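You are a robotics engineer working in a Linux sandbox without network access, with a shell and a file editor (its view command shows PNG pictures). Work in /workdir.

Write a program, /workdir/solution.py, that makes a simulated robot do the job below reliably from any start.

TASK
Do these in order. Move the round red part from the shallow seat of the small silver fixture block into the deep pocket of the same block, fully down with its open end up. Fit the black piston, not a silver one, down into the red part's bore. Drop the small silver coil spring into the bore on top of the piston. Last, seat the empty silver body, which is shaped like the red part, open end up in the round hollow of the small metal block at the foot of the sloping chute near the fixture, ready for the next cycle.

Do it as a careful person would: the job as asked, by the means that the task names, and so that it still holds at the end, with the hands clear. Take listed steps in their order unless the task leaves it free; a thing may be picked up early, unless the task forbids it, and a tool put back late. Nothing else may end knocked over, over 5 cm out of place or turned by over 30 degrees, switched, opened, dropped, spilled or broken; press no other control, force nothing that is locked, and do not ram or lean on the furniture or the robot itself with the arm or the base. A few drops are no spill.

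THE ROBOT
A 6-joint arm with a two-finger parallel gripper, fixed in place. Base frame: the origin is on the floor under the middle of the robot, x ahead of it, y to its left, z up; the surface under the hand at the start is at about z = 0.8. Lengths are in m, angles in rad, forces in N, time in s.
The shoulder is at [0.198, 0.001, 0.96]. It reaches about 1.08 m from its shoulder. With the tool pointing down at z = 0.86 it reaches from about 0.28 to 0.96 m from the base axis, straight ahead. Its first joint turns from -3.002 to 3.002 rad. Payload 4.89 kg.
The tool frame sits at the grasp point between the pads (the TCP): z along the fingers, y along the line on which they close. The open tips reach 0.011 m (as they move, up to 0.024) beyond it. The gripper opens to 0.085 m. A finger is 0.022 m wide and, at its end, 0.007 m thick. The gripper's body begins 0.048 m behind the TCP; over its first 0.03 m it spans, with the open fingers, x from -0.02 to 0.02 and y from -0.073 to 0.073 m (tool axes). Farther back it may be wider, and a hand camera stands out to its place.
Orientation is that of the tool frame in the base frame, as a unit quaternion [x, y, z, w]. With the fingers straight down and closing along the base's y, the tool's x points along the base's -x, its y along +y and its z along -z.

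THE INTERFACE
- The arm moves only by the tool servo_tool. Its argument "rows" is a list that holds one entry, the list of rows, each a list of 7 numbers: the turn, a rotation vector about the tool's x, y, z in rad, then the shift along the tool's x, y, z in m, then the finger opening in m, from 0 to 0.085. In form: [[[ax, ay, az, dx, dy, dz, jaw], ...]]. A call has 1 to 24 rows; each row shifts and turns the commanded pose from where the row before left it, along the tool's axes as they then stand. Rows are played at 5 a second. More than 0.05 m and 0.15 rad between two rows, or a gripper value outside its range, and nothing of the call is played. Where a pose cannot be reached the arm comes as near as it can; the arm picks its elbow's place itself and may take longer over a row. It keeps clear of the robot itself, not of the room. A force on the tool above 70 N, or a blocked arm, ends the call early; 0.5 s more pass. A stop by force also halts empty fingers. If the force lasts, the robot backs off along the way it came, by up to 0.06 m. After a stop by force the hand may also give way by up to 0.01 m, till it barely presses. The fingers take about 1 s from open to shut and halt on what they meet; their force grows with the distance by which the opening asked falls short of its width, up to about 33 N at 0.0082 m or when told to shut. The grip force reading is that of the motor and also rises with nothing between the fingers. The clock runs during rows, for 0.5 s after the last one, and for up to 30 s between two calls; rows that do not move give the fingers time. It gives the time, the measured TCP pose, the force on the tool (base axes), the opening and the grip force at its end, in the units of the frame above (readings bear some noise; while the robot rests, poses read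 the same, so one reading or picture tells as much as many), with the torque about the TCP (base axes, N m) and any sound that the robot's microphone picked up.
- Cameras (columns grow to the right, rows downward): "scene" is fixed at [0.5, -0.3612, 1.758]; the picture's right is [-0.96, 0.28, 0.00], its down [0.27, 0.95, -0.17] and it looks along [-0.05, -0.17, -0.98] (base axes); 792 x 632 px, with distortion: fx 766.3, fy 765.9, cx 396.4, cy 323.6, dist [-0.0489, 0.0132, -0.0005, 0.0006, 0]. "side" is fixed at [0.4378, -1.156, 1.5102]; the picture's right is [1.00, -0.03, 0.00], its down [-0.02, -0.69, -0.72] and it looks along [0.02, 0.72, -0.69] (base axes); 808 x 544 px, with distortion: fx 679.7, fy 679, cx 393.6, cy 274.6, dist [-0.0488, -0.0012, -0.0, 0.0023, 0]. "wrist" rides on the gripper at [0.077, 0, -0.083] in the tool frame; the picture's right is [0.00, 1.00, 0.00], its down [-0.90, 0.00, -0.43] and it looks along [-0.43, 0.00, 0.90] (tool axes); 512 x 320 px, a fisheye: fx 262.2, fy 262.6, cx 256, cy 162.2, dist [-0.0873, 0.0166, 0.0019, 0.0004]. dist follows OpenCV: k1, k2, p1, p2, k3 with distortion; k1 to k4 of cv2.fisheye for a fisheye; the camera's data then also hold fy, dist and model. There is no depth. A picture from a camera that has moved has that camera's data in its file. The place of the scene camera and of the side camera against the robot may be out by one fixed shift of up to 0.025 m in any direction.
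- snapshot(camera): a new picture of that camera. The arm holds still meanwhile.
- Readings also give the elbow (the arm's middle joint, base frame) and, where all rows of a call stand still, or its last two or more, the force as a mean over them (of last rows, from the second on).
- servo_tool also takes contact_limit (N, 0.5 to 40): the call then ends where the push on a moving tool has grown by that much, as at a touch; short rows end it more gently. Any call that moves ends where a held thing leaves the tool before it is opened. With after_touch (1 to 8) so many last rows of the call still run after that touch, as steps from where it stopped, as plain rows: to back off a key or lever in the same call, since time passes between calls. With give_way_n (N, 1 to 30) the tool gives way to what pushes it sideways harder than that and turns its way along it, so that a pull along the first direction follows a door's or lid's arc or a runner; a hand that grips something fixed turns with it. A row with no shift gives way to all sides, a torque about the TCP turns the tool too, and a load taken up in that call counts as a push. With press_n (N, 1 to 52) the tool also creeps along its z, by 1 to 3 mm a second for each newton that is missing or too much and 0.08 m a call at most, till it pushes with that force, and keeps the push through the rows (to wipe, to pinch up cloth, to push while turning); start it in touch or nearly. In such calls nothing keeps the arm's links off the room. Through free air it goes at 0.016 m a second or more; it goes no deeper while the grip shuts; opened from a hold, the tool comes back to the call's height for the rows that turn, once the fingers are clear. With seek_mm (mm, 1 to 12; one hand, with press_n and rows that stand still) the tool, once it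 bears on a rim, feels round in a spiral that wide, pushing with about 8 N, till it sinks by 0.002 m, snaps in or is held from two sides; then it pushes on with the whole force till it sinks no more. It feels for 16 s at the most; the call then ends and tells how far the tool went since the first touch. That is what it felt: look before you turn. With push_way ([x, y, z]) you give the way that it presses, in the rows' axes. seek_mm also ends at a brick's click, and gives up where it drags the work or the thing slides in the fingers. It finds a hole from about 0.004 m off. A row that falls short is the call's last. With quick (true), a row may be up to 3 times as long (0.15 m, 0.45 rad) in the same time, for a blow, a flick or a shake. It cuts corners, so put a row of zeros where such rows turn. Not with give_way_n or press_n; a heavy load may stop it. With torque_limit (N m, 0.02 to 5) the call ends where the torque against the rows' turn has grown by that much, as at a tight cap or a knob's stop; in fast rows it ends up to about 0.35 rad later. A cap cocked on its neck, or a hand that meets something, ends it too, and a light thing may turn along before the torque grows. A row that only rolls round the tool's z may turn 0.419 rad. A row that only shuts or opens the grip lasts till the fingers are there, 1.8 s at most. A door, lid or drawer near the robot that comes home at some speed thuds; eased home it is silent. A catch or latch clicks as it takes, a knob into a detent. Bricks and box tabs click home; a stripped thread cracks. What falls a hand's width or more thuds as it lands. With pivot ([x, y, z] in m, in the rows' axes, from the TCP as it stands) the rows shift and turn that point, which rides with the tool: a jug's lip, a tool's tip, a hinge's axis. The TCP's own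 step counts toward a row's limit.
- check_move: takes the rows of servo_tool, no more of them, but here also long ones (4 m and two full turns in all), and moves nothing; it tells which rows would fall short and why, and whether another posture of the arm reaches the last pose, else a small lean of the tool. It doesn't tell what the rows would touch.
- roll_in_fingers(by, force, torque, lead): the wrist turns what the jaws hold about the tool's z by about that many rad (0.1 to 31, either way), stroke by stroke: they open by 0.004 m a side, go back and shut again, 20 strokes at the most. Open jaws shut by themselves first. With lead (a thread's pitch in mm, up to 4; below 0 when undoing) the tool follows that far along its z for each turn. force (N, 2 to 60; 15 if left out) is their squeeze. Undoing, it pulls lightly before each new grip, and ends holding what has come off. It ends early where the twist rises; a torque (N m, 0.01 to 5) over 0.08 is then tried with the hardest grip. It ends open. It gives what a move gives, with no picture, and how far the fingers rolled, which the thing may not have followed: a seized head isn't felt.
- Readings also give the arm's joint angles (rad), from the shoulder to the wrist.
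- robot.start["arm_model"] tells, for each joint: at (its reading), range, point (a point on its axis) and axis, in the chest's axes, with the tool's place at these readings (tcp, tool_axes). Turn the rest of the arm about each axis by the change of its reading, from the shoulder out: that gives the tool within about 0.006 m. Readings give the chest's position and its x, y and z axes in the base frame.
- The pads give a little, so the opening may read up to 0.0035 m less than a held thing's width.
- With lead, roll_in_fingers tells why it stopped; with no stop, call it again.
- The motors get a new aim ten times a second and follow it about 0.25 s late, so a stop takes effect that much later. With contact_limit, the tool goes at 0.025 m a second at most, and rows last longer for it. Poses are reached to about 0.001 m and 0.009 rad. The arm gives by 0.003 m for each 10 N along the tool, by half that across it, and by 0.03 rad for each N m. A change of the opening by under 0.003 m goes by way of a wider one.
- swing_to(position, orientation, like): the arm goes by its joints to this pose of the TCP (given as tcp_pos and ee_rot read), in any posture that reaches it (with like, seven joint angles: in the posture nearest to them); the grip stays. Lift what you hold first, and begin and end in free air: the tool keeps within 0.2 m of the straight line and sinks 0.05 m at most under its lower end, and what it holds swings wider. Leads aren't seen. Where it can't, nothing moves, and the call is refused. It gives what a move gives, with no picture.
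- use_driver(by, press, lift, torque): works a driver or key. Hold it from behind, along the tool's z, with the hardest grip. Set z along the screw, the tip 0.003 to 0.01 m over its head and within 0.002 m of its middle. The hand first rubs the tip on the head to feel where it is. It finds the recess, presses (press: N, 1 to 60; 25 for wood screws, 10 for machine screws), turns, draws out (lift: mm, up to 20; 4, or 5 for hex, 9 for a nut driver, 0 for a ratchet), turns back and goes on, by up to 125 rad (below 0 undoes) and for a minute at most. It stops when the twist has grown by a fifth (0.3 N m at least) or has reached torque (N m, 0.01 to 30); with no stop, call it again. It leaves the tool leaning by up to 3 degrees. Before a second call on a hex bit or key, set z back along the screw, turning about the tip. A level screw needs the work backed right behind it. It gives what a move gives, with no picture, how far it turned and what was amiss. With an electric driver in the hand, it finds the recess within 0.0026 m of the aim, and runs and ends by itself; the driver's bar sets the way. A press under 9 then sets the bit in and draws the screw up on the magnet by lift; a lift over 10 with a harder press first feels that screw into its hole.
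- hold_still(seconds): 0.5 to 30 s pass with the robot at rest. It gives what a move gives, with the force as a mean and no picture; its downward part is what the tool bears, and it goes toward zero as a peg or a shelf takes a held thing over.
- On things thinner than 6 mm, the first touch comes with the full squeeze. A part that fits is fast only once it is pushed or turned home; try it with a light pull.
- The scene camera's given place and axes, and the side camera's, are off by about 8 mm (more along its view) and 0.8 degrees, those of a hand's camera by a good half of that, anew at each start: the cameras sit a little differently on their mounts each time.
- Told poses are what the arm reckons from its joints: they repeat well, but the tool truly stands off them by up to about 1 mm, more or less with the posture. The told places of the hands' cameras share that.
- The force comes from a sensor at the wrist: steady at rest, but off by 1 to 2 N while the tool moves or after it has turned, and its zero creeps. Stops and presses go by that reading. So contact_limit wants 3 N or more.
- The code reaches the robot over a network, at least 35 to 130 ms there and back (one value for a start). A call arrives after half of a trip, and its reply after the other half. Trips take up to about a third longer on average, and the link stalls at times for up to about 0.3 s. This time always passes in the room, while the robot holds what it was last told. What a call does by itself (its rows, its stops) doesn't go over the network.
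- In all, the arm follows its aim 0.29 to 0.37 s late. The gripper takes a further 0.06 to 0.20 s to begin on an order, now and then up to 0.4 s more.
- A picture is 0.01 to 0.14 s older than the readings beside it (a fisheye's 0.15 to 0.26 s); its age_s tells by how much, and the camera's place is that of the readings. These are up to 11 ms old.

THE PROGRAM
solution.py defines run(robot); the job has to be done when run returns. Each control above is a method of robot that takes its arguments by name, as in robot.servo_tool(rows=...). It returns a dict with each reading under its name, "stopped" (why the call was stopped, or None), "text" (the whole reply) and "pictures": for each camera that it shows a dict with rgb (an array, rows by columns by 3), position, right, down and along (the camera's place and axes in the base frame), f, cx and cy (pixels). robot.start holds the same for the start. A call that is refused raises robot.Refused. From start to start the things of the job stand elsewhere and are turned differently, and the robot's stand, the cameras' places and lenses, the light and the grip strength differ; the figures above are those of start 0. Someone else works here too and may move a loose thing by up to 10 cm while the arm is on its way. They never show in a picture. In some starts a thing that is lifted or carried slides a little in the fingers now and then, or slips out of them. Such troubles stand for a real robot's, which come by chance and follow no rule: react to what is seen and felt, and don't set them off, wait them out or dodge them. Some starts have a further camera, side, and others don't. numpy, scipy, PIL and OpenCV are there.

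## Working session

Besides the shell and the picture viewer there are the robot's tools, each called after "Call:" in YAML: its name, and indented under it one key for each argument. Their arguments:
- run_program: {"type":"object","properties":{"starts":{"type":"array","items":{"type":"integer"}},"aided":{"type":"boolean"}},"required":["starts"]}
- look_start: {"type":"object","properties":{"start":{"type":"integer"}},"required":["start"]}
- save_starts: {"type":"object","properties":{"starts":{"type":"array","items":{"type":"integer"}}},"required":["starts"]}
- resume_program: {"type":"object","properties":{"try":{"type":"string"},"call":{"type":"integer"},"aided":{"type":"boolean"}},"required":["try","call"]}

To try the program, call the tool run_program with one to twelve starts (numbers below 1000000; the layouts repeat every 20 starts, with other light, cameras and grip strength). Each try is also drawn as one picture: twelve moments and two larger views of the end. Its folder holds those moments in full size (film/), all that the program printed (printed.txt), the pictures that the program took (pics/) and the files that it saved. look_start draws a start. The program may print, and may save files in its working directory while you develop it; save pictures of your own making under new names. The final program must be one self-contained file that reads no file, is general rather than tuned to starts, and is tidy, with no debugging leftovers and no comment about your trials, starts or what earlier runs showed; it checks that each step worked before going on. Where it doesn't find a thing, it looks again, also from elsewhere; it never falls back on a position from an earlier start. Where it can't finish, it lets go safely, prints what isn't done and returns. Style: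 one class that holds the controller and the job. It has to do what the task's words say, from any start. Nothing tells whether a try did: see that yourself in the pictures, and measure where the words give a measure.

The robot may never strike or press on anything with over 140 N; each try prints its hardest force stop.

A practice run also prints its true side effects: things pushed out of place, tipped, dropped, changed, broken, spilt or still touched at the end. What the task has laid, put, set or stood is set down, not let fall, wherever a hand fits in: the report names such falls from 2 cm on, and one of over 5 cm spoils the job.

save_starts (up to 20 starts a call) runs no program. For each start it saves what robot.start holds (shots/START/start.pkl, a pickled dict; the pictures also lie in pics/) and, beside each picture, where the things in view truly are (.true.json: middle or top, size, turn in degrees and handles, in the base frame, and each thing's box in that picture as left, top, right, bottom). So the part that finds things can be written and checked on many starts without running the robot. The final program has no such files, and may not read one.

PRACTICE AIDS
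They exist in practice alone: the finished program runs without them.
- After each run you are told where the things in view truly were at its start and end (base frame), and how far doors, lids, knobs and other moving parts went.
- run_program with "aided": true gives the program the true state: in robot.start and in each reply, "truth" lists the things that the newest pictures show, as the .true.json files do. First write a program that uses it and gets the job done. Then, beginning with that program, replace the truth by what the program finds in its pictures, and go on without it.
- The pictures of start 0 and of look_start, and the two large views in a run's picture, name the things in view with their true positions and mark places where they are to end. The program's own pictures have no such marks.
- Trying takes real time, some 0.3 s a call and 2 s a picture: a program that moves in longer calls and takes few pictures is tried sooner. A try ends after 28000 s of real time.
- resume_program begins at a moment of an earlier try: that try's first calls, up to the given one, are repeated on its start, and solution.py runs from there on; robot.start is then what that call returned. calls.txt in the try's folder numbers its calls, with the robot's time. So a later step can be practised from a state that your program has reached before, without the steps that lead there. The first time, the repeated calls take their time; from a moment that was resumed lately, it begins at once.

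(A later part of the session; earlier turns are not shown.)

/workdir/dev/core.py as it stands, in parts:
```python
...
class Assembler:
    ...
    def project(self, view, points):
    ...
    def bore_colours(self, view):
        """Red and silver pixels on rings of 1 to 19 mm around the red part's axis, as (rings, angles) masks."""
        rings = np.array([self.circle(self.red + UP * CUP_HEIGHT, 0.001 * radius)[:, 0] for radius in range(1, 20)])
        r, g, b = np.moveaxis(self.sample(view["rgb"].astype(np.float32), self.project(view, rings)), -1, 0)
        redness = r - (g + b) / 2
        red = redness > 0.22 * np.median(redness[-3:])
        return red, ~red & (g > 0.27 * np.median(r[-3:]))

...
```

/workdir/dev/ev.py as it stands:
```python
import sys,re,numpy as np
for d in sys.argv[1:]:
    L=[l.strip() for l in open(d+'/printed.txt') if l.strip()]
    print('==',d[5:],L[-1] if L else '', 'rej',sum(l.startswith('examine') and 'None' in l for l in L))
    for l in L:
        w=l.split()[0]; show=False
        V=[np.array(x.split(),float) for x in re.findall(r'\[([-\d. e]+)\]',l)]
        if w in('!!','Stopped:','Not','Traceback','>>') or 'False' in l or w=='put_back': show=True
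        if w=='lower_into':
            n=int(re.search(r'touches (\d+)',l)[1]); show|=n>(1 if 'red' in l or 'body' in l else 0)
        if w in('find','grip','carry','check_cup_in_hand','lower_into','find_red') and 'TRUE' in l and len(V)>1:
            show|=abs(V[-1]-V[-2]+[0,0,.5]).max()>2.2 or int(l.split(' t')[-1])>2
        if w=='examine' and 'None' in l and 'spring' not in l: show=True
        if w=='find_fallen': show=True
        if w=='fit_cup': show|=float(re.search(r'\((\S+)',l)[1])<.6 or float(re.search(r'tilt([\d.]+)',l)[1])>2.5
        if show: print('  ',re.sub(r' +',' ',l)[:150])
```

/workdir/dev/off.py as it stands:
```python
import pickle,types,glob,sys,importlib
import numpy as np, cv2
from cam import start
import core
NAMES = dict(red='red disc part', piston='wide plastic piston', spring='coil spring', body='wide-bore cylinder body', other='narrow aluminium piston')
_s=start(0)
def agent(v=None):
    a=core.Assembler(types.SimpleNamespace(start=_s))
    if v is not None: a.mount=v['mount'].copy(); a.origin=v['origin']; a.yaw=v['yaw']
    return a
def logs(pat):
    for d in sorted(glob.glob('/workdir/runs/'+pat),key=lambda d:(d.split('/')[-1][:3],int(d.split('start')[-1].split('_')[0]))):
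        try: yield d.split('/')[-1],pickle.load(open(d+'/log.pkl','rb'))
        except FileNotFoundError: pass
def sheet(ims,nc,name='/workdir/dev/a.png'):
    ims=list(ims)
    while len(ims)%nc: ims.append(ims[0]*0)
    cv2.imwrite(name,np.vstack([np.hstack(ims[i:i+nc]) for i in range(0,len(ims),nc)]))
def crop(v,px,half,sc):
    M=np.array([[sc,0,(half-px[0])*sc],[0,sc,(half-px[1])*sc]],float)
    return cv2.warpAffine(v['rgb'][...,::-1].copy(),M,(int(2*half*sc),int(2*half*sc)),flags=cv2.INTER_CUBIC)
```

Call:
run_program:
  starts: [4,5,6,7,8,9]
  aided: true

```text
start 4: the program ran to its end; ended at 567 s after 359 calls; force stops 0; side effects: none; picture: runs/015_start4/film.png
truly, at the start (base frame, m): red disc part middle [0.534, -0.753, 0.839], turned -135.0 degrees; deep fixture pocket top [0.568, -0.72, 0.814], turned -135.0 degrees; wide plastic piston middle [0.081, -0.665, 0.809], turned 58.0 degrees; bore of the red disc part top [0.534, -0.753, 0.829], turned -135.0 degrees; coil spring middle [0.241, -0.543, 0.806], turned 48.0 degrees; wide-bore cylinder body middle [0.165, -0.735, 0.812], turned -21.0 degrees; pick-up nest top [0.667, -0.644, 0.83], turned 9.0 degrees
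truly, at the end (base frame, m): red disc part middle [0.568, -0.72, 0.826], turned -135.0 degrees; deep fixture pocket top [0.568, -0.72, 0.814], turned -135.0 degrees; wide plastic piston middle [0.568, -0.721, 0.825], turned 63.0 degrees; bore of the red disc part top [0.568, -0.72, 0.816], turned -135.0 degrees; coil spring middle [0.569, -0.725, 0.843], turned 25.0 degrees; wide-bore cylinder body middle [0.562, -0.563, 0.842], turned 55.0 degrees; pick-up nest top [0.667, -0.644, 0.83], turned 9.0 degrees; spring feeder slide middle [0.421, -0.88, 0.826], slid to 0.0 (shut 0.0, open 0.066); narrow aluminium piston middle [0.34, -0.54, 0.809], turned -135.0 degrees
truly, parts that move: upper coils slides from 0 (shut) to 8 (open) mm: 0 at the start, 0 to 0 on the way, 0 at the end; spring feeder slide slides from 0 (shut) to 66 (open) mm: 0 at the start, 0 to 0 on the way, 0 at the end; clamp knob turns from 0 (shut) to 180 (open) degrees: 0 at the start, 0 to 0 on the way, 0 at the end; slotted stop bar slides from 0 (shut) to 40 (open) mm: 0 at the start, 0 to 0 on the way, 0 at the end; height probe slides from 0 (shut) to 64 (open) mm: 0 at the start, 0 to 0 on the way, 0 at the end; cap pusher slides from 0 (shut) to 83 (open) mm: 0 at the start, 0 to 0 on the way, 0 at the end; top drawer slides from 0 (shut) to 315 (open) mm: 0 at the start, 0 to 0 on the way, 0 at the end; press ram slides from 0 (shut) to 40 (open) mm: 0 at the start, 0 to 0 on the way, 0 at the end

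start 5: the program ran to its end; ended at 687 s after 405 calls; force stops 0; side effects: none; picture: runs/015_start5/film.png
truly, at the start (base frame, m): red disc part middle [0.499, -0.718, 0.839], turned -135.0 degrees; deep fixture pocket top [0.533, -0.685, 0.814], turned -135.0 degrees; wide plastic piston middle [0.411, -0.33, 0.809], turned 32.0 degrees; bore of the red disc part top [0.499, -0.718, 0.829], turned -135.0 degrees; coil spring middle [0.463, -0.46, 0.806], turned -74.0 degrees; wide-bore cylinder body middle [0.255, -0.63, 0.812], turned 108.0 degrees; pick-up nest top [0.632, -0.609, 0.83], turned 9.0 degrees; narrow aluminium piston middle [0.492, -0.317, 0.809], turned -135.0 degrees; upper coils middle [0.463, -0.46, 0.814], slid to 0.0 (shut 0.0, open 0.008)
truly, at the end (base frame, m): red disc part middle [0.533, -0.684, 0.826], turned -135.0 degrees; deep fixture pocket top [0.533, -0.685, 0.814], turned -135.0 degrees; wide plastic piston middle [0.463, -0.615, 0.807], turned -25.0 degrees; bore of the red disc part top [0.533, -0.684, 0.816], turned -135.0 degrees; coil spring middle [0.463, -0.46, 0.806], turned -74.0 degrees; wide-bore cylinder body middle [0.255, -0.63, 0.812], turned 108.0 degrees; pick-up nest top [0.632, -0.609, 0.83], turned 9.0 degrees; upper coils middle [0.463, -0.46, 0.814], slid to 0.0 (shut 0.0, open 0.008); narrow aluminium piston middle [0.492, -0.317, 0.809], turned -135.0 degrees; spring feeder slide middle [0.386, -0.844, 0.826], slid to 0.0 (shut 0.0, open 0.066)
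truly, parts that move: upper coils slides from 0 (shut) to 8 (open) mm: 0 at the start, 0 to 0 on the way, 0 at the end; spring feeder slide slides from 0 (shut) to 66 (open) mm: 0 at the start, 0 to 0 on the way, 0 at the end; clamp knob turns from 0 (shut) to 180 (open) degrees: 0 at the start, 0 to 0 on the way, 0 at the end; slotted stop bar slides from 0 (shut) to 40 (open) mm: 0 at the start, 0 to 0 on the way, 0 at the end; cap pusher slides from 0 (shut) to 83 (open) mm: 0 at the start, 0 to 0 on the way, 0 at the end; height probe slides from 0 (shut) to 64 (open) mm: 0 at the start, 0 to 0 on the way, 0 at the end

start 6: the program ran to its end; ended at 656 s after 414 calls; force stops 0; side effects: none; picture: runs/015_start6/film.png
truly, at the start (base frame, m): red disc part middle [0.499, -0.718, 0.839], turned -135.0 degrees; deep fixture pocket top [0.533, -0.685, 0.814], turned -135.0 degrees; wide plastic piston middle [0.368, -0.472, 0.809], turned -134.0 degrees; bore of the red disc part top [0.499, -0.718, 0.829], turned -135.0 degrees; coil spring middle [0.277, -0.661, 0.806], turned -130.0 degrees; wide-bore cylinder body middle [0.087, -0.777, 0.812], turned -10.0 degrees; pick-up nest top [0.632, -0.609, 0.83], turned 9.0 degrees
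truly, at the end (base frame, m): red disc part middle [0.533, -0.685, 0.826], turned -134.0 degrees; deep fixture pocket top [0.533, -0.685, 0.814], turned -135.0 degrees; wide plastic piston middle [0.532, -0.685, 0.825], turned -109.0 degrees; bore of the red disc part top [0.533, -0.685, 0.816], turned -134.0 degrees; wide-bore cylinder body middle [0.634, -0.609, 0.842], turned 137.0 degrees; pick-up nest top [0.632, -0.609, 0.83], turned 9.0 degrees; narrow aluminium piston middle [0.382, -0.427, 0.809], turned -135.0 degrees; upper coils middle [0.533, -0.686, 0.833], slid to 0.0 (shut 0.0, open 0.008); clamp knob middle [0.771, -0.566, 0.818], turned to 0.0 degrees (shut 0.0, open 180.0)
truly, parts that move: upper coils slides from 0 (shut) to 8 (open) mm: 0 at the start, 0 to 0.1 on the way, 0 at the end; spring feeder slide slides from 0 (shut) to 66 (open) mm: 0 at the start, 0 to 0 on the way, 0 at the end; clamp knob turns from 0 (shut) to 180 (open) degrees: 0 at the start, 0 to 0 on the way, 0 at the end; slotted stop bar slides from 0 (shut) to 40 (open) mm: 0 at the start, 0 to 0 on the way, 0 at the end; cap pusher slides from 0 (shut) to 83 (open) mm: 0 at the start, 0 to 0 on the way, 0 at the end; height probe slides from 0 (shut) to 64 (open) mm: 0 at the start, 0 to 0 on the way, 0 at the end

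start 7: the program ran to its end; ended at 687 s after 429 calls; force stops 0; side effects: none; picture: runs/015_start7/film.png
truly, at the start (base frame, m): red disc part middle [0.534, -0.683, 0.839], turned -135.0 degrees; deep fixture pocket top [0.568, -0.649, 0.814], turned -135.0 degrees; wide plastic piston middle [0.455, -0.204, 0.809], turned 150.0 degrees; bore of the red disc part top [0.534, -0.683, 0.829], turned -135.0 degrees; coil spring middle [0.278, -0.575, 0.806], turned 101.0 degrees; wide-bore cylinder body middle [0.11, -0.687, 0.812], turned 120.0 degrees; pick-up nest top [0.667, -0.574, 0.83], turned 9.0 degrees; upper coils middle [0.278, -0.575, 0.814], slid to 0.0 (shut 0.0, open 0.008); narrow aluminium piston middle [0.442, -0.3, 0.809], turned -135.0 degrees
truly, at the end (base frame, m): red disc part middle [0.568, -0.649, 0.826], turned -136.0 degrees; deep fixture pocket top [0.568, -0.649, 0.814], turned -135.0 degrees; wide plastic piston middle [0.543, -0.619, 0.807], turned -106.0 degrees; bore of the red disc part top [0.568, -0.649, 0.816], turned -136.0 degrees; coil spring middle [0.278, -0.575, 0.806], turned 101.0 degrees; wide-bore cylinder body middle [0.11, -0.687, 0.812], turned 120.0 degrees; pick-up nest top [0.667, -0.574, 0.83], turned 9.0 degrees; upper coils middle [0.278, -0.575, 0.814], slid to 0.0 (shut 0.0, open 0.008); narrow aluminium piston middle [0.442, -0.3, 0.809], turned -135.0 degrees; spring feeder slide middle [0.421, -0.809, 0.826], slid to 0.0 (shut 0.0, open 0.066)
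truly, parts that move: upper coils slides from 0 (shut) to 8 (open) mm: 0 at the start, 0 to 0 on the way, 0 at the end; spring feeder slide slides from 0 (shut) to 66 (open) mm: 0 at the start, 0 to 0 on the way, 0 at the end; clamp knob turns from 0 (shut) to 180 (open) degrees: 0 at the start, 0 to 0 on the way, 0 at the end; slotted stop bar slides from 0 (shut) to 40 (open) mm: 0 at the start, 0 to 0 on the way, 0 at the end; cap pusher slides from 0 (shut) to 83 (open) mm: 0 at the start, 0 to 0 on the way, 0 at the end; height probe slides from 0 (shut) to 64 (open) mm: 0 at the start, 0 to 0 on the way, 0 at the end

start 8: the program ran to its end; ended at 833 s after 498 calls; force stops 0; side effects: none; picture: runs/015_start8/film.png
truly, at the start (base frame, m): red disc part middle [0.499, -0.718, 0.839], turned -135.0 degrees; deep fixture pocket top [0.533, -0.685, 0.814], turned -135.0 degrees; wide plastic piston middle [0.202, -0.638, 0.809], turned -145.0 degrees; bore of the red disc part top [0.499, -0.718, 0.829], turned -135.0 degrees; coil spring middle [0.05, -0.59, 0.806], turned 178.0 degrees; wide-bore cylinder body middle [0.215, -0.721, 0.812], turned -76.0 degrees; pick-up nest top [0.632, -0.609, 0.83], turned 9.0 degrees; upper coils middle [0.05, -0.59, 0.814], slid to 0.0 (shut 0.0, open 0.008)
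truly, at the end (base frame, m): red disc part middle [0.533, -0.684, 0.826], turned -135.0 degrees; deep fixture pocket top [0.533, -0.685, 0.814], turned -135.0 degrees; wide plastic piston middle [0.407, -0.678, 0.807], turned 154.0 degrees; bore of the red disc part top [0.533, -0.684, 0.816], turned -135.0 degrees; coil spring middle [0.05, -0.59, 0.806], turned 178.0 degrees; wide-bore cylinder body middle [0.215, -0.721, 0.812], turned -76.0 degrees; pick-up nest top [0.632, -0.609, 0.83], turned 9.0 degrees; narrow aluminium piston middle [0.388, -0.421, 0.809], turned -135.0 degrees; upper coils middle [0.05, -0.59, 0.814], slid to 0.0 (shut 0.0, open 0.008); spring feeder slide middle [0.386, -0.844, 0.826], slid to 0.0 (shut 0.0, open 0.066)
truly, parts that move: upper coils slides from 0 (shut) to 8 (open) mm: 0 at the start, 0 to 0 on the way, 0 at the end; spring feeder slide slides from 0 (shut) to 66 (open) mm: 0 at the start, 0 to 0 on the way, 0 at the end; clamp knob turns from 0 (shut) to 180 (open) degrees: 0 at the start, 0 to 0 on the way, 0 at the end; slotted stop bar slides from 0 (shut) to 40 (open) mm: 0 at the start, 0 to 0 on the way, 0 at the end; cap pusher slides from 0 (shut) to 83 (open) mm: 0 at the start, 0 to 0 on the way, 0 at the end; height probe slides from 0 (shut) to 64 (open) mm: 0 at the start, 0 to 0 on the way, 0 at the end

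start 9: the program ran to its end; ended at 667 s after 425 calls; force stops 0; side effects: none; picture: runs/015_start9/film.png
truly, at the start (base frame, m): red disc part middle [0.57, -0.647, 0.839], turned -135.0 degrees; deep fixture pocket top [0.604, -0.614, 0.814], turned -135.0 degrees; wide plastic piston middle [0.322, -0.538, 0.809], turned 12.0 degrees; bore of the red disc part top [0.57, -0.647, 0.829], turned -135.0 degrees; coil spring middle [0.581, -0.303, 0.806], turned -98.0 degrees; wide-bore cylinder body middle [0.248, -0.407, 0.812], turned -40.0 degrees; pick-up nest top [0.703, -0.538, 0.83], turned 9.0 degrees; narrow aluminium piston middle [0.54, -0.328, 0.809], turned -135.0 degrees
truly, at the end (base frame, m): red disc part middle [0.603, -0.614, 0.826], turned -135.0 degrees; deep fixture pocket top [0.604, -0.614, 0.814], turned -135.0 degrees; wide plastic piston middle [0.602, -0.614, 0.825], turned 22.0 degrees; bore of the red disc part top [0.603, -0.614, 0.816], turned -135.0 degrees; coil spring middle [0.603, -0.614, 0.825], turned 168.0 degrees; wide-bore cylinder body middle [0.703, -0.539, 0.842], turned 17.0 degrees; pick-up nest top [0.703, -0.538, 0.83], turned 9.0 degrees; narrow aluminium piston middle [0.54, -0.328, 0.809], turned -135.0 degrees; upper coils middle [0.603, -0.614, 0.833], slid to 0.0 (shut 0.0, open 0.008); clamp knob middle [0.842, -0.495, 0.818], turned to 0.0 degrees (shut 0.0, open 180.0)
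truly, parts that move: upper coils slides from 0 (shut) to 8 (open) mm: 0 at the start, 0 to 0.1 on the way, 0 at the end; spring feeder slide slides from 0 (shut) to 66 (open) mm: 0 at the start, 0 to 0 on the way, 0 at the end; clamp knob turns from 0 (shut) to 180 (open) degrees: 0 at the start, 0 to 0 on the way, 0 at the end; slotted stop bar slides from 0 (shut) to 40 (open) mm: 0 at the start, 0 to 0 on the way, 0 at the end; cap pusher slides from 0 (shut) to 83 (open) mm: 0 at the start, 0 to 0 on the way, 0 at the end; height probe slides from 0 (shut) to 64 (open) mm: 0 at the start, 0 to 0 on the way, 0 at the end
```

```bash
cd /workdir && sed -i "s/        if w=='fit_spring'.*/        if w=='find_fallen': show=True/" dev/ev.py && python dev/ev.py runs/015* | grep -v "it sank\|fit_cup\|check_cup\|lower_into.*True\|examine" | cut -c1-130
```

```text
== 015_start4 END t 567.4 cpu 51 calls 360 views 117 rej 3
   >> drop black piston 4 0.164 TRUE [46.5 72. 33.2] t0
   carry black piston #80 v20 -> False foot [47.4 -3.2 57. ] open 0.0284 TRUE [46.5 72. 33.2] t0
   in_bore black piston #94 v26 -> False TRUE [46.5 72. 33.2] t0
   find_fallen black piston #136 v43 -> ([47. 71.7 34. ] tilt0.0 0.000) TRUE [46.5 72. 33.2] t0
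   put_back black piston #147 v43 -> None TRUE [-260.2 381.8 -1.8] t0
   >> drop spring 6 0.157 TRUE [44.7 -3.7 35.7] t90
   carry spring #226 v64 -> False foot [ 47.6 -10.8 59.1] open 0.0363 TRUE [44.7 -3.7 35.7] t90
   >> drop silver body 3 0.162 TRUE [153.8 116.3 28.2] t95
   carry silver body #280 v81 -> False foot [172. -5.3 58.8] open 0.0604 TRUE [153.8 116.3 28.2] t95
   find_fallen silver body #308 v93 -> None TRUE [153.8 116.3 28.2] t95
   Stopped: the silver body was not found
   Not done: silver body into the block at the chute
== 015_start5 END t 686.8 cpu 84 calls 406 views 140 rej 6
   >> drop black piston 1 0.157 TRUE [48.2 98.9 -3.4] t110
   carry black piston #78 v20 -> False foot [ 47. -11.2 58.2] open 0.0283 TRUE [48.2 98.9 -3.4] t110
   in_bore black piston #92 v26 -> False TRUE [48.2 98.9 -3.4] t110
   find_fallen black piston #124 v39 -> ([44.4 96.8 2. ] tilt0.0 0.000) TRUE [48.2 98.9 -3.4] t110
   find black piston #124 v39 -> ([44.4 96.8 2. ] tilt0.0 0.000) TRUE [48.2 98.9 -3.4] t110
   grip black piston #129 v39 -> False foot [44.3 97.1 32.2] open 0.0216 TRUE [48.2 98.9 -3.4] t110
   in_bore black piston #143 v45 -> False TRUE [48.2 98.9 -3.4] t110
   find_fallen black piston #175 v58 -> ([44.5 96.7 2. ] tilt0.0 1.571) TRUE [48.2 98.9 -3.4] t110
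   find black piston #175 v58 -> ([44.5 96.7 2. ] tilt0.0 1.571) TRUE [48.2 98.9 -3.4] t110
   grip black piston #179 v58 -> False foot [43.8 96.8 48.3] open 0.0216 TRUE [48.2 98.9 -3.4] t110
   in_bore black piston #193 v64 -> False TRUE [48.2 98.9 -3.4] t110
   find_fallen black piston #225 v77 -> ([44.5 96.5 2. ] tilt0.0 0.785) TRUE [48.2 98.9 -3.4] t110
   find black piston #225 v77 -> ([44.5 96.5 2. ] tilt0.0 0.785) TRUE [48.2 98.9 -3.4] t110
   grip black piston #232 v77 -> False foot [44.2 96.9 48.9] open 0.0212 TRUE [48.2 98.9 -3.4] t110
   in_bore black piston #246 v83 -> False TRUE [48.2 98.9 -3.4] t110
   find_fallen black piston #278 v96 -> ([44.5 96.6 2. ] tilt0.0 -0.785) TRUE [48.2 98.9 -3.4] t110
   find black piston #278 v96 -> ([44.5 96.6 2. ] tilt0.0 -0.785) TRUE [48.2 98.9 -3.4] t110
   grip black piston #285 v96 -> False foot [44.8 97.2 48.5] open 0.0212 TRUE [48.2 98.9 -3.4] t110
   in_bore black piston #299 v102 -> False TRUE [48.2 98.9 -3.4] t110
   find_fallen black piston #331 v115 -> ([44.5 96.7 2. ] tilt0.0 0.000) TRUE [48.2 98.9 -3.4] t110
   find black piston #331 v115 -> ([44.5 96.7 2. ] tilt0.0 0.000) TRUE [48.2 98.9 -3.4] t110
   grip black piston #335 v115 -> False foot [44.2 97.2 32.3] open 0.0212 TRUE [48.2 98.9 -3.4] t110
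   in_bore black piston #349 v121 -> False TRUE [48.2 98.9 -3.4] t110
   find_fallen black piston #381 v134 -> ([44.5 96.6 2. ] tilt0.0 1.571) TRUE [48.2 98.9 -3.4] t110
   find black piston #381 v134 -> ([44.5 96.6 2. ] tilt0.0 1.571) TRUE [48.2 98.9 -3.4] t110
   grip black piston #388 v134 -> False foot [44.2 97. 49. ] open 0.0208 TRUE [48.2 98.9 -3.4] t110
   in_bore black piston #402 v140 -> False TRUE [48.2 98.9 -3.4] t110
   fill_bore black piston #402 v140 -> False TRUE [48.2 98.9 -3.4] t110
   Not done: black piston into the bore; spring onto the piston; silver body into the block at the chute
== 015_start6 END t 656.3 cpu 51 calls 415 views 121 rej 5
   >> drop black piston 5 0.17 TRUE [ 46.5 193.2 -0.9] t0
   carry black piston #78 v19 -> False foot [48.5 2.2 57.3] open 0.0284 TRUE [ 46.5 193.2 -0.9] t0
   in_bore black piston #95 v26 -> False TRUE [ 46.5 193.2 -0.9] t0
   >> drop spring 4 0.174 TRUE [47.7 76.5 34.6] t0
   carry spring #174 v48 -> False foot [46.8 6.2 57. ] open 0.0364 TRUE [47.7 76.5 34.6] t0
   in_bore spring #191 v55 -> False TRUE [47.7 76.5 34.6] t0
   find_fallen spring #243 v76 -> ([47.7 77.2 32. ] tilt0.0 0.000) TRUE [47.7 76.5 34.6] t0
   find spring #243 v76 -> ([47.7 77.2 32. ] tilt0.0 0.000) TRUE [47.7 76.5 34.6] t0
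   grip spring #247 v76 -> True foot [47.7 77.2 32. ] open 0.0156 TRUE [47.7 76.5 34.6] t0
   carry spring #251 v76 -> True foot [-118.2 198.3 35.4] open 0.0156 TRUE [-117.6 198.2 37.6] t0
   put_back spring #254 v76 -> None TRUE [-117.6 198.2 -0.4] t0
   >> drop silver body 5 0.153 TRUE [163.8 41.7 32.1] t21
   carry silver body #355 v105 -> False foot [171.1 -14. 58.2] open 0.0604 TRUE [163.8 41.7 32.1] t21
   find_fallen silver body #384 v117 -> ([163.7 46.5 34.1] tilt21.9 1.571) TRUE [163.8 41.7 32.1] t21
   find silver body #384 v117 -> ([163.7 46.5 34.1] tilt21.9 1.571) TRUE [163.8 41.7 32.1] t21
   grip silver body #391 v117 -> True foot [163.3 46.5 34.1] open 0.0400 TRUE [163.8 41.7 32.1] t21
== 015_start7 END t 686.9 cpu 80 calls 430 views 147 rej 7
   >> drop black piston 5 0.169 TRUE [51.4 39.5 -2.2] t110
   carry black piston #100 v27 -> False foot [47.9 1. 58.2] open 0.0283 TRUE [51.4 39.5 -2.2] t110
   in_bore black piston #114 v33 -> False TRUE [51.4 39.5 -2.2] t110
   find_fallen black piston #146 v46 -> ([52.4 29.2 8.4] tilt107.0 0.000) TRUE [51.4 39.5 -2.2] t110
   find black piston #146 v46 -> ([52.4 29.2 8.4] tilt107.0 0.000) TRUE [51.4 39.5 -2.2] t110
   grip black piston #153 v46 -> False foot [49.6 60.2 51. ] open 0.0329 TRUE [51.4 39.5 -2.2] t110
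   in_bore black piston #167 v52 -> False TRUE [51.4 39.5 -2.2] t110
   find_fallen black piston #199 v65 -> ([52.2 29. 8.4] tilt107.0 1.571) TRUE [51.4 39.5 -2.2] t110
   find black piston #199 v65 -> ([52.2 29. 8.4] tilt107.0 1.571) TRUE [51.4 39.5 -2.2] t110
   grip black piston #203 v65 -> False foot [49.6 59.7 51.3] open 0.0325 TRUE [51.4 39.5 -2.2] t110
   in_bore black piston #217 v71 -> False TRUE [51.4 39.5 -2.2] t110
   find_fallen black piston #249 v84 -> ([52.3 29.1 8.4] tilt107.0 0.785) TRUE [51.4 39.5 -2.2] t110
   find black piston #249 v84 -> ([52.3 29.1 8.4] tilt107.0 0.785) TRUE [51.4 39.5 -2.2] t110
   grip black piston #256 v84 -> False foot [50. 59.9 51.7] open 0.0333 TRUE [51.4 39.5 -2.2] t110
   in_bore black piston #270 v90 -> False TRUE [51.4 39.5 -2.2] t110
   find_fallen black piston #302 v103 -> ([52.4 28.7 8.4] tilt107.0 -0.785) TRUE [51.4 39.5 -2.2] t110
   find black piston #302 v103 -> ([52.4 28.7 8.4] tilt107.0 -0.785) TRUE [51.4 39.5 -2.2] t110
   grip black piston #306 v103 -> False foot [49.3 59.9 51.4] open 0.0333 TRUE [51.4 39.5 -2.2] t110
   in_bore black piston #320 v109 -> False TRUE [51.4 39.5 -2.2] t110
   find_fallen black piston #352 v122 -> ([52.4 29. 8.4] tilt107.0 0.000) TRUE [51.4 39.5 -2.2] t110
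   find black piston #352 v122 -> ([52.4 29. 8.4] tilt107.0 0.000) TRUE [51.4 39.5 -2.2] t110
   grip black piston #359 v122 -> False foot [49.9 60.7 51.7] open 0.0333 TRUE [51.4 39.5 -2.2] t110
   in_bore black piston #373 v128 -> False TRUE [51.4 39.5 -2.2] t110
   find_fallen black piston #405 v141 -> ([52.3 28.8 8.4] tilt107.0 1.571) TRUE [51.4 39.5 -2.2] t110
   find black piston #405 v141 -> ([52.3 28.8 8.4] tilt107.0 1.571) TRUE [51.4 39.5 -2.2] t110
   grip black piston #412 v141 -> False foot [49.5 59.4 51.6] open 0.0336 TRUE [51.4 39.5 -2.2] t110
   in_bore black piston #426 v147 -> False TRUE [51.4 39.5 -2.2] t110
   fill_bore black piston #426 v147 -> False TRUE [51.4 39.5 -2.2] t110
   Not done: black piston into the bore; spring onto the piston; silver body into the block at the chute
== 015_start8 END t 832.7 cpu 106 calls 499 views 179 rej 16
   >> drop black piston 2 0.152 TRUE [-36.4 94.1 -2.7] t112
   carry black piston #81 v19 -> False foot [ 46.2 -16.4 57.9] open 0.0284 TRUE [-36.4 94.1 -2.7] t112
   in_bore black piston #95 v25 -> False TRUE [-36.4 94.1 -2.7] t112
   find_fallen black piston #147 v46 -> ([-28.9 98. 8.4] tilt107.0 0.000) TRUE [-36.4 94.1 -2.7] t112
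   find black piston #147 v46 -> ([-28.9 98. 8.4] tilt107.0 0.000) TRUE [-36.4 94.1 -2.7] t112
   !! call 149 stopped in row 11: the arm was blocked; the commanded pose is now the measured one [-27.7 63.2 99.7]
   !! call 151 stopped in row 4: the arm was blocked; the commanded pose is now the measured one [-35.9 73.8 75.3]
   grip black piston #151 v46 -> False foot [-23.7 82.7 43.5] open 0.0327 TRUE [-36.4 94.1 -2.7] t112
   in_bore black piston #165 v52 -> False TRUE [-36.4 94.1 -2.7] t112
   find_fallen black piston #207 v69 -> ([-28.3 98. 10.4] tilt107.0 1.571) TRUE [-36.4 94.1 -2.7] t112
   find black piston #207 v69 -> ([-28.3 98. 10.4] tilt107.0 1.571) TRUE [-36.4 94.1 -2.7] t112
   !! call 209 stopped in row 10: the arm was blocked; the commanded pose is now the measured one [-38.5 65.7 93.8]
   !! call 211 stopped in row 3: the arm was blocked; the commanded pose is now the measured one [-39. 76.1 64.7]
   grip black piston #211 v69 -> False foot [-26.8 84.6 32.8] open 0.0327 TRUE [-36.4 94.1 -2.7] t112
   !! call 212 stopped in row 2: the arm was blocked; the commanded pose is now the measured one [-38.7 77.1 67.8]
   in_bore black piston #225 v75 -> False TRUE [-36.4 94.1 -2.7] t112
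   find_fallen black piston #277 v96 -> ([-28.9 98. 8.4] tilt107.0 0.785) TRUE [-36.4 94.1 -2.7] t112
   find black piston #277 v96 -> ([-28.9 98. 8.4] tilt107.0 0.785) TRUE [-36.4 94.1 -2.7] t112
   !! call 279 stopped in row 10: the arm was blocked; the commanded pose is now the measured one [-28.5 65.9 97.3]
   !! call 281 stopped in row 4: the arm was blocked; the commanded pose is now the measured one [-37.8 74.4 76.4]
   grip black piston #281 v96 -> False foot [-25.7 83.2 44.5] open 0.0333 TRUE [-36.4 94.1 -2.7] t112
   in_bore black piston #295 v102 -> False TRUE [-36.4 94.1 -2.7] t112
   find_fallen black piston #337 v119 -> ([-28.9 98. 8.4] tilt107.0 -0.785) TRUE [-36.4 94.1 -2.7] t112
   find black piston #337 v119 -> ([-28.9 98. 8.4] tilt107.0 -0.785) TRUE [-36.4 94.1 -2.7] t112
   !! call 339 stopped in row 10: the arm was blocked; the commanded pose is now the measured one [-37.9 63.6 95.2]
   !! call 341 stopped in row 2: the arm was blocked (hand on something outside); the commanded pose is n [-38.1 77.5 61.4]
   grip black piston #341 v119 -> False foot [-25.7 86.2 29.6] open 0.0337 TRUE [-36.4 94.1 -2.7] t112
   !! call 342 stopped in row 3: the arm was blocked; the commanded pose is now the measured one [-38.1 78. 70.7]
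   in_bore black piston #355 v125 -> False TRUE [-36.4 94.1 -2.7] t112
   find_fallen black piston #407 v146 -> ([-28.8 98. 8.4] tilt107.0 0.000) TRUE [-36.4 94.1 -2.7] t112
   find black piston #407 v146 -> ([-28.8 98. 8.4] tilt107.0 0.000) TRUE [-36.4 94.1 -2.7] t112
   !! call 409 stopped in row 10: the arm was blocked; the commanded pose is now the measured one [-39.3 64.3 93.7]
   !! call 411 stopped in row 3: the arm was blocked; the commanded pose is now the measured one [-38.8 76.7 63.2]
   grip black piston #411 v146 -> False foot [-26.7 85.4 31.3] open 0.0333 TRUE [-36.4 94.1 -2.7] t112
   !! call 412 stopped in row 3: the arm was blocked; the commanded pose is now the measured one [-36.1 78.1 78.1]
   in_bore black piston #425 v152 -> False TRUE [-36.4 94.1 -2.7] t112
   find_fallen black piston #477 v173 -> ([-28.9 98. 8.4] tilt107.0 1.571) TRUE [-36.4 94.1 -2.7] t112
   find black piston #477 v173 -> ([-28.9 98. 8.4] tilt107.0 1.571) TRUE [-36.4 94.1 -2.7] t112
   !! call 479 stopped in row 11: the arm was blocked (hand on something outside); the commanded pose is [-37.4 63.8 96.5]
   !! call 481 stopped in row 2: the arm was blocked (hand on something outside); the commanded pose is n [-37.5 77.2 62.3]
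   grip black piston #481 v173 -> False foot [-25.2 86. 30.5] open 0.0327 TRUE [-36.4 94.1 -2.7] t112
   in_bore black piston #495 v179 -> False TRUE [-36.4 94.1 -2.7] t112
   fill_bore black piston #495 v179 -> False TRUE [-36.4 94.1 -2.7] t112
   Not done: black piston into the bore; spring onto the piston; silver body into the block at the chute
== 015_start9 END t 667.4 cpu 57 calls 426 views 115 rej 3
   >> drop black piston 3 0.15 TRUE [41.7 71.2 34.5] t0
   carry black piston #80 v19 -> False foot [ 46.1 -17.6 57.8] open 0.0285 TRUE [41.7 71.2 34.5] t0
   in_bore black piston #94 v25 -> False TRUE [41.7 71.2 34.5] t0
   find_fallen black piston #116 v34 -> ([41.2 70.9 34. ] tilt0.0 0.000) TRUE [41.7 71.2 34.5] t0
   put_back black piston #127 v34 -> None TRUE [-99.2 251.6 -0.5] t0
   >> drop spring 4 0.159 TRUE [46.7 53.6 35. ] t0
   carry spring #212 v55 -> False foot [46.2 -8.4 57.7] open 0.0369 TRUE [46.7 53.6 35. ] t0
   in_bore spring #226 v61 -> False TRUE [46.7 53.6 35. ] t0
   find_fallen spring #268 v78 -> ([45.6 53. 34. ] tilt0.0 1.571) TRUE [46.7 53.6 35. ] t0
   put_back spring #282 v78 -> None TRUE [251.6 236.3 -0. ] t0
   >> drop silver body 2 0.151 TRUE [177.3 103. 28.5] t5
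   carry silver body #366 v99 -> False foot [171.8 -16.9 58.4] open 0.0604 TRUE [177.3 103. 28.5] t5
   find_fallen silver body #395 v111 -> ([176.9 104. 28.5] tilt5.2 0.785) TRUE [177.3 103. 28.5] t5
   find silver body #395 v111 -> ([176.9 104. 28.5] tilt5.2 0.785) TRUE [177.3 103. 28.5] t5
   grip silver body #402 v111 -> True foot [176.3 103.4 28.5] open 0.0399 TRUE [176.6 103.7 28.5] t5
   carry silver body #404 v111 -> True foot [171.6 -15.7 59.1] open 0.0399 TRUE [171.5 -15.1 59.5] t4
```

```bash
cd /workdir/dev && cat > t_bore.py <<'P'
from off import *
ims=[]
for pat in ('015_start4','015_start6','013_start115','013_start119','013_start123'):
  for d,L in logs(pat):
    I=[i for i,v in enumerate(L) if v['tag'].endswith('in_bore:spring')][-2:]
    for v in L[I[0]-3:I[1]+1]:
        a=agent(v); ims.append(crop(v,a.project(v,L[I[0]]['red']+core.UP*.025),45,3))
sheet(ims[:20],5)
P
python t_bore.py
```

```text
(no output)
```

View /workdir/dev/a.png

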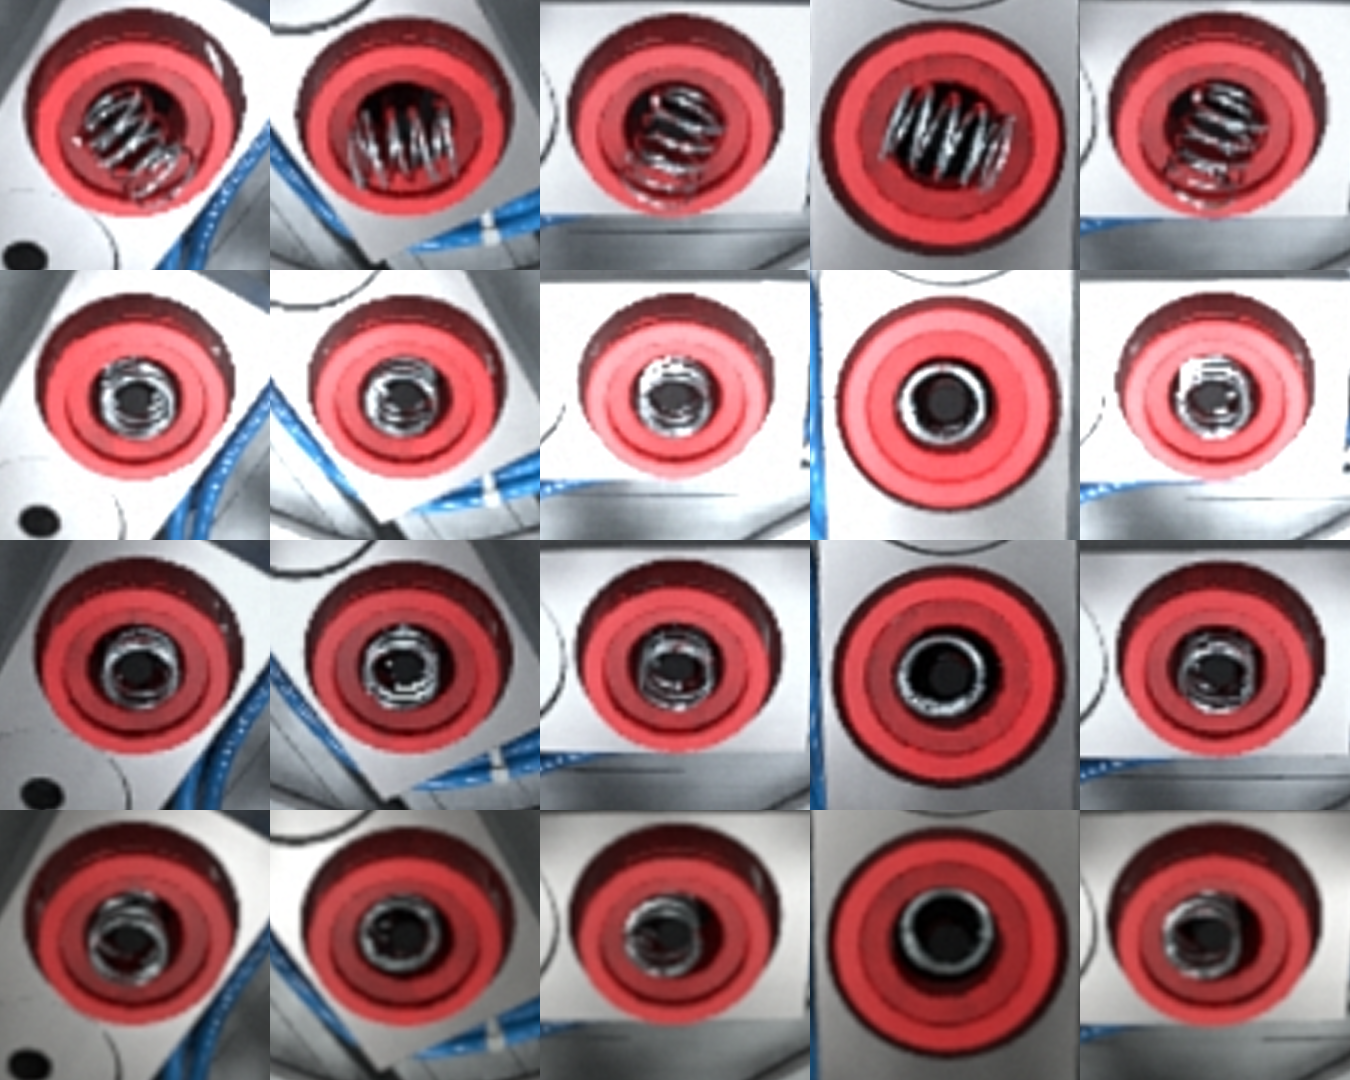

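```bash
cd /workdir/dev && cat > t_bore2.py <<'P'
from off import *
rows=[]
for d,L in logs('0[01]*'):
    if d<'007': continue
    I=[i for i,v in enumerate(L) if 'in_bore' in v.get('tag','')][::2]
    for i in I:
        v=L[i]; a=agent(v); a.red=v['red']
        red,silver=a.bore_colours(v); r2,s2=a.bore_colours(L[i+1])
        rows.append((v['tag'].split(':')[-1],d,red[12:].mean(),r2[13:].mean(),red[:8].mean(),silver[3:11].any(axis=0).mean(),silver[:2].mean(),silver[:3].mean()))
S=[r for r in rows if r[0]=='spring' and r[5]>.5]
print(len(S))
for r in sorted(S,key=lambda r:-r[7])[:6]: print(r[1],np.round(r[2:],3))
A=np.array([r[2:] for r in S if r[1]!='015_start4']); print(A.min(0).round(3),A.max(0).round(3))
A=np.array([r[2:] for r in rows if r[0]!='spring' and r[4]<.3 and r[2]>.9]); print(len(A),A.min(0).round(3),A.max(0).round(3))
P
python t_bore2.py
```

```text
45
015_start4 [1.    1.    0.06  0.783 0.575 0.583]
007_start6 [1.    1.    0.021 1.    0.    0.   ]
007_start10 [1. 1. 0. 1. 0. 0.]
008_start4 [1. 1. 0. 1. 0. 0.]
008_start9 [1. 1. 0. 1. 0. 0.]
008_start11 [1. 1. 0. 1. 0. 0.]
[1.  1.  0.  0.9 0.  0. ] [1.    1.    0.073 1.    0.    0.   ]
45 [1. 1. 0. 0. 0. 0.] [1.    1.    0.102 0.    0.    0.   ]
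```

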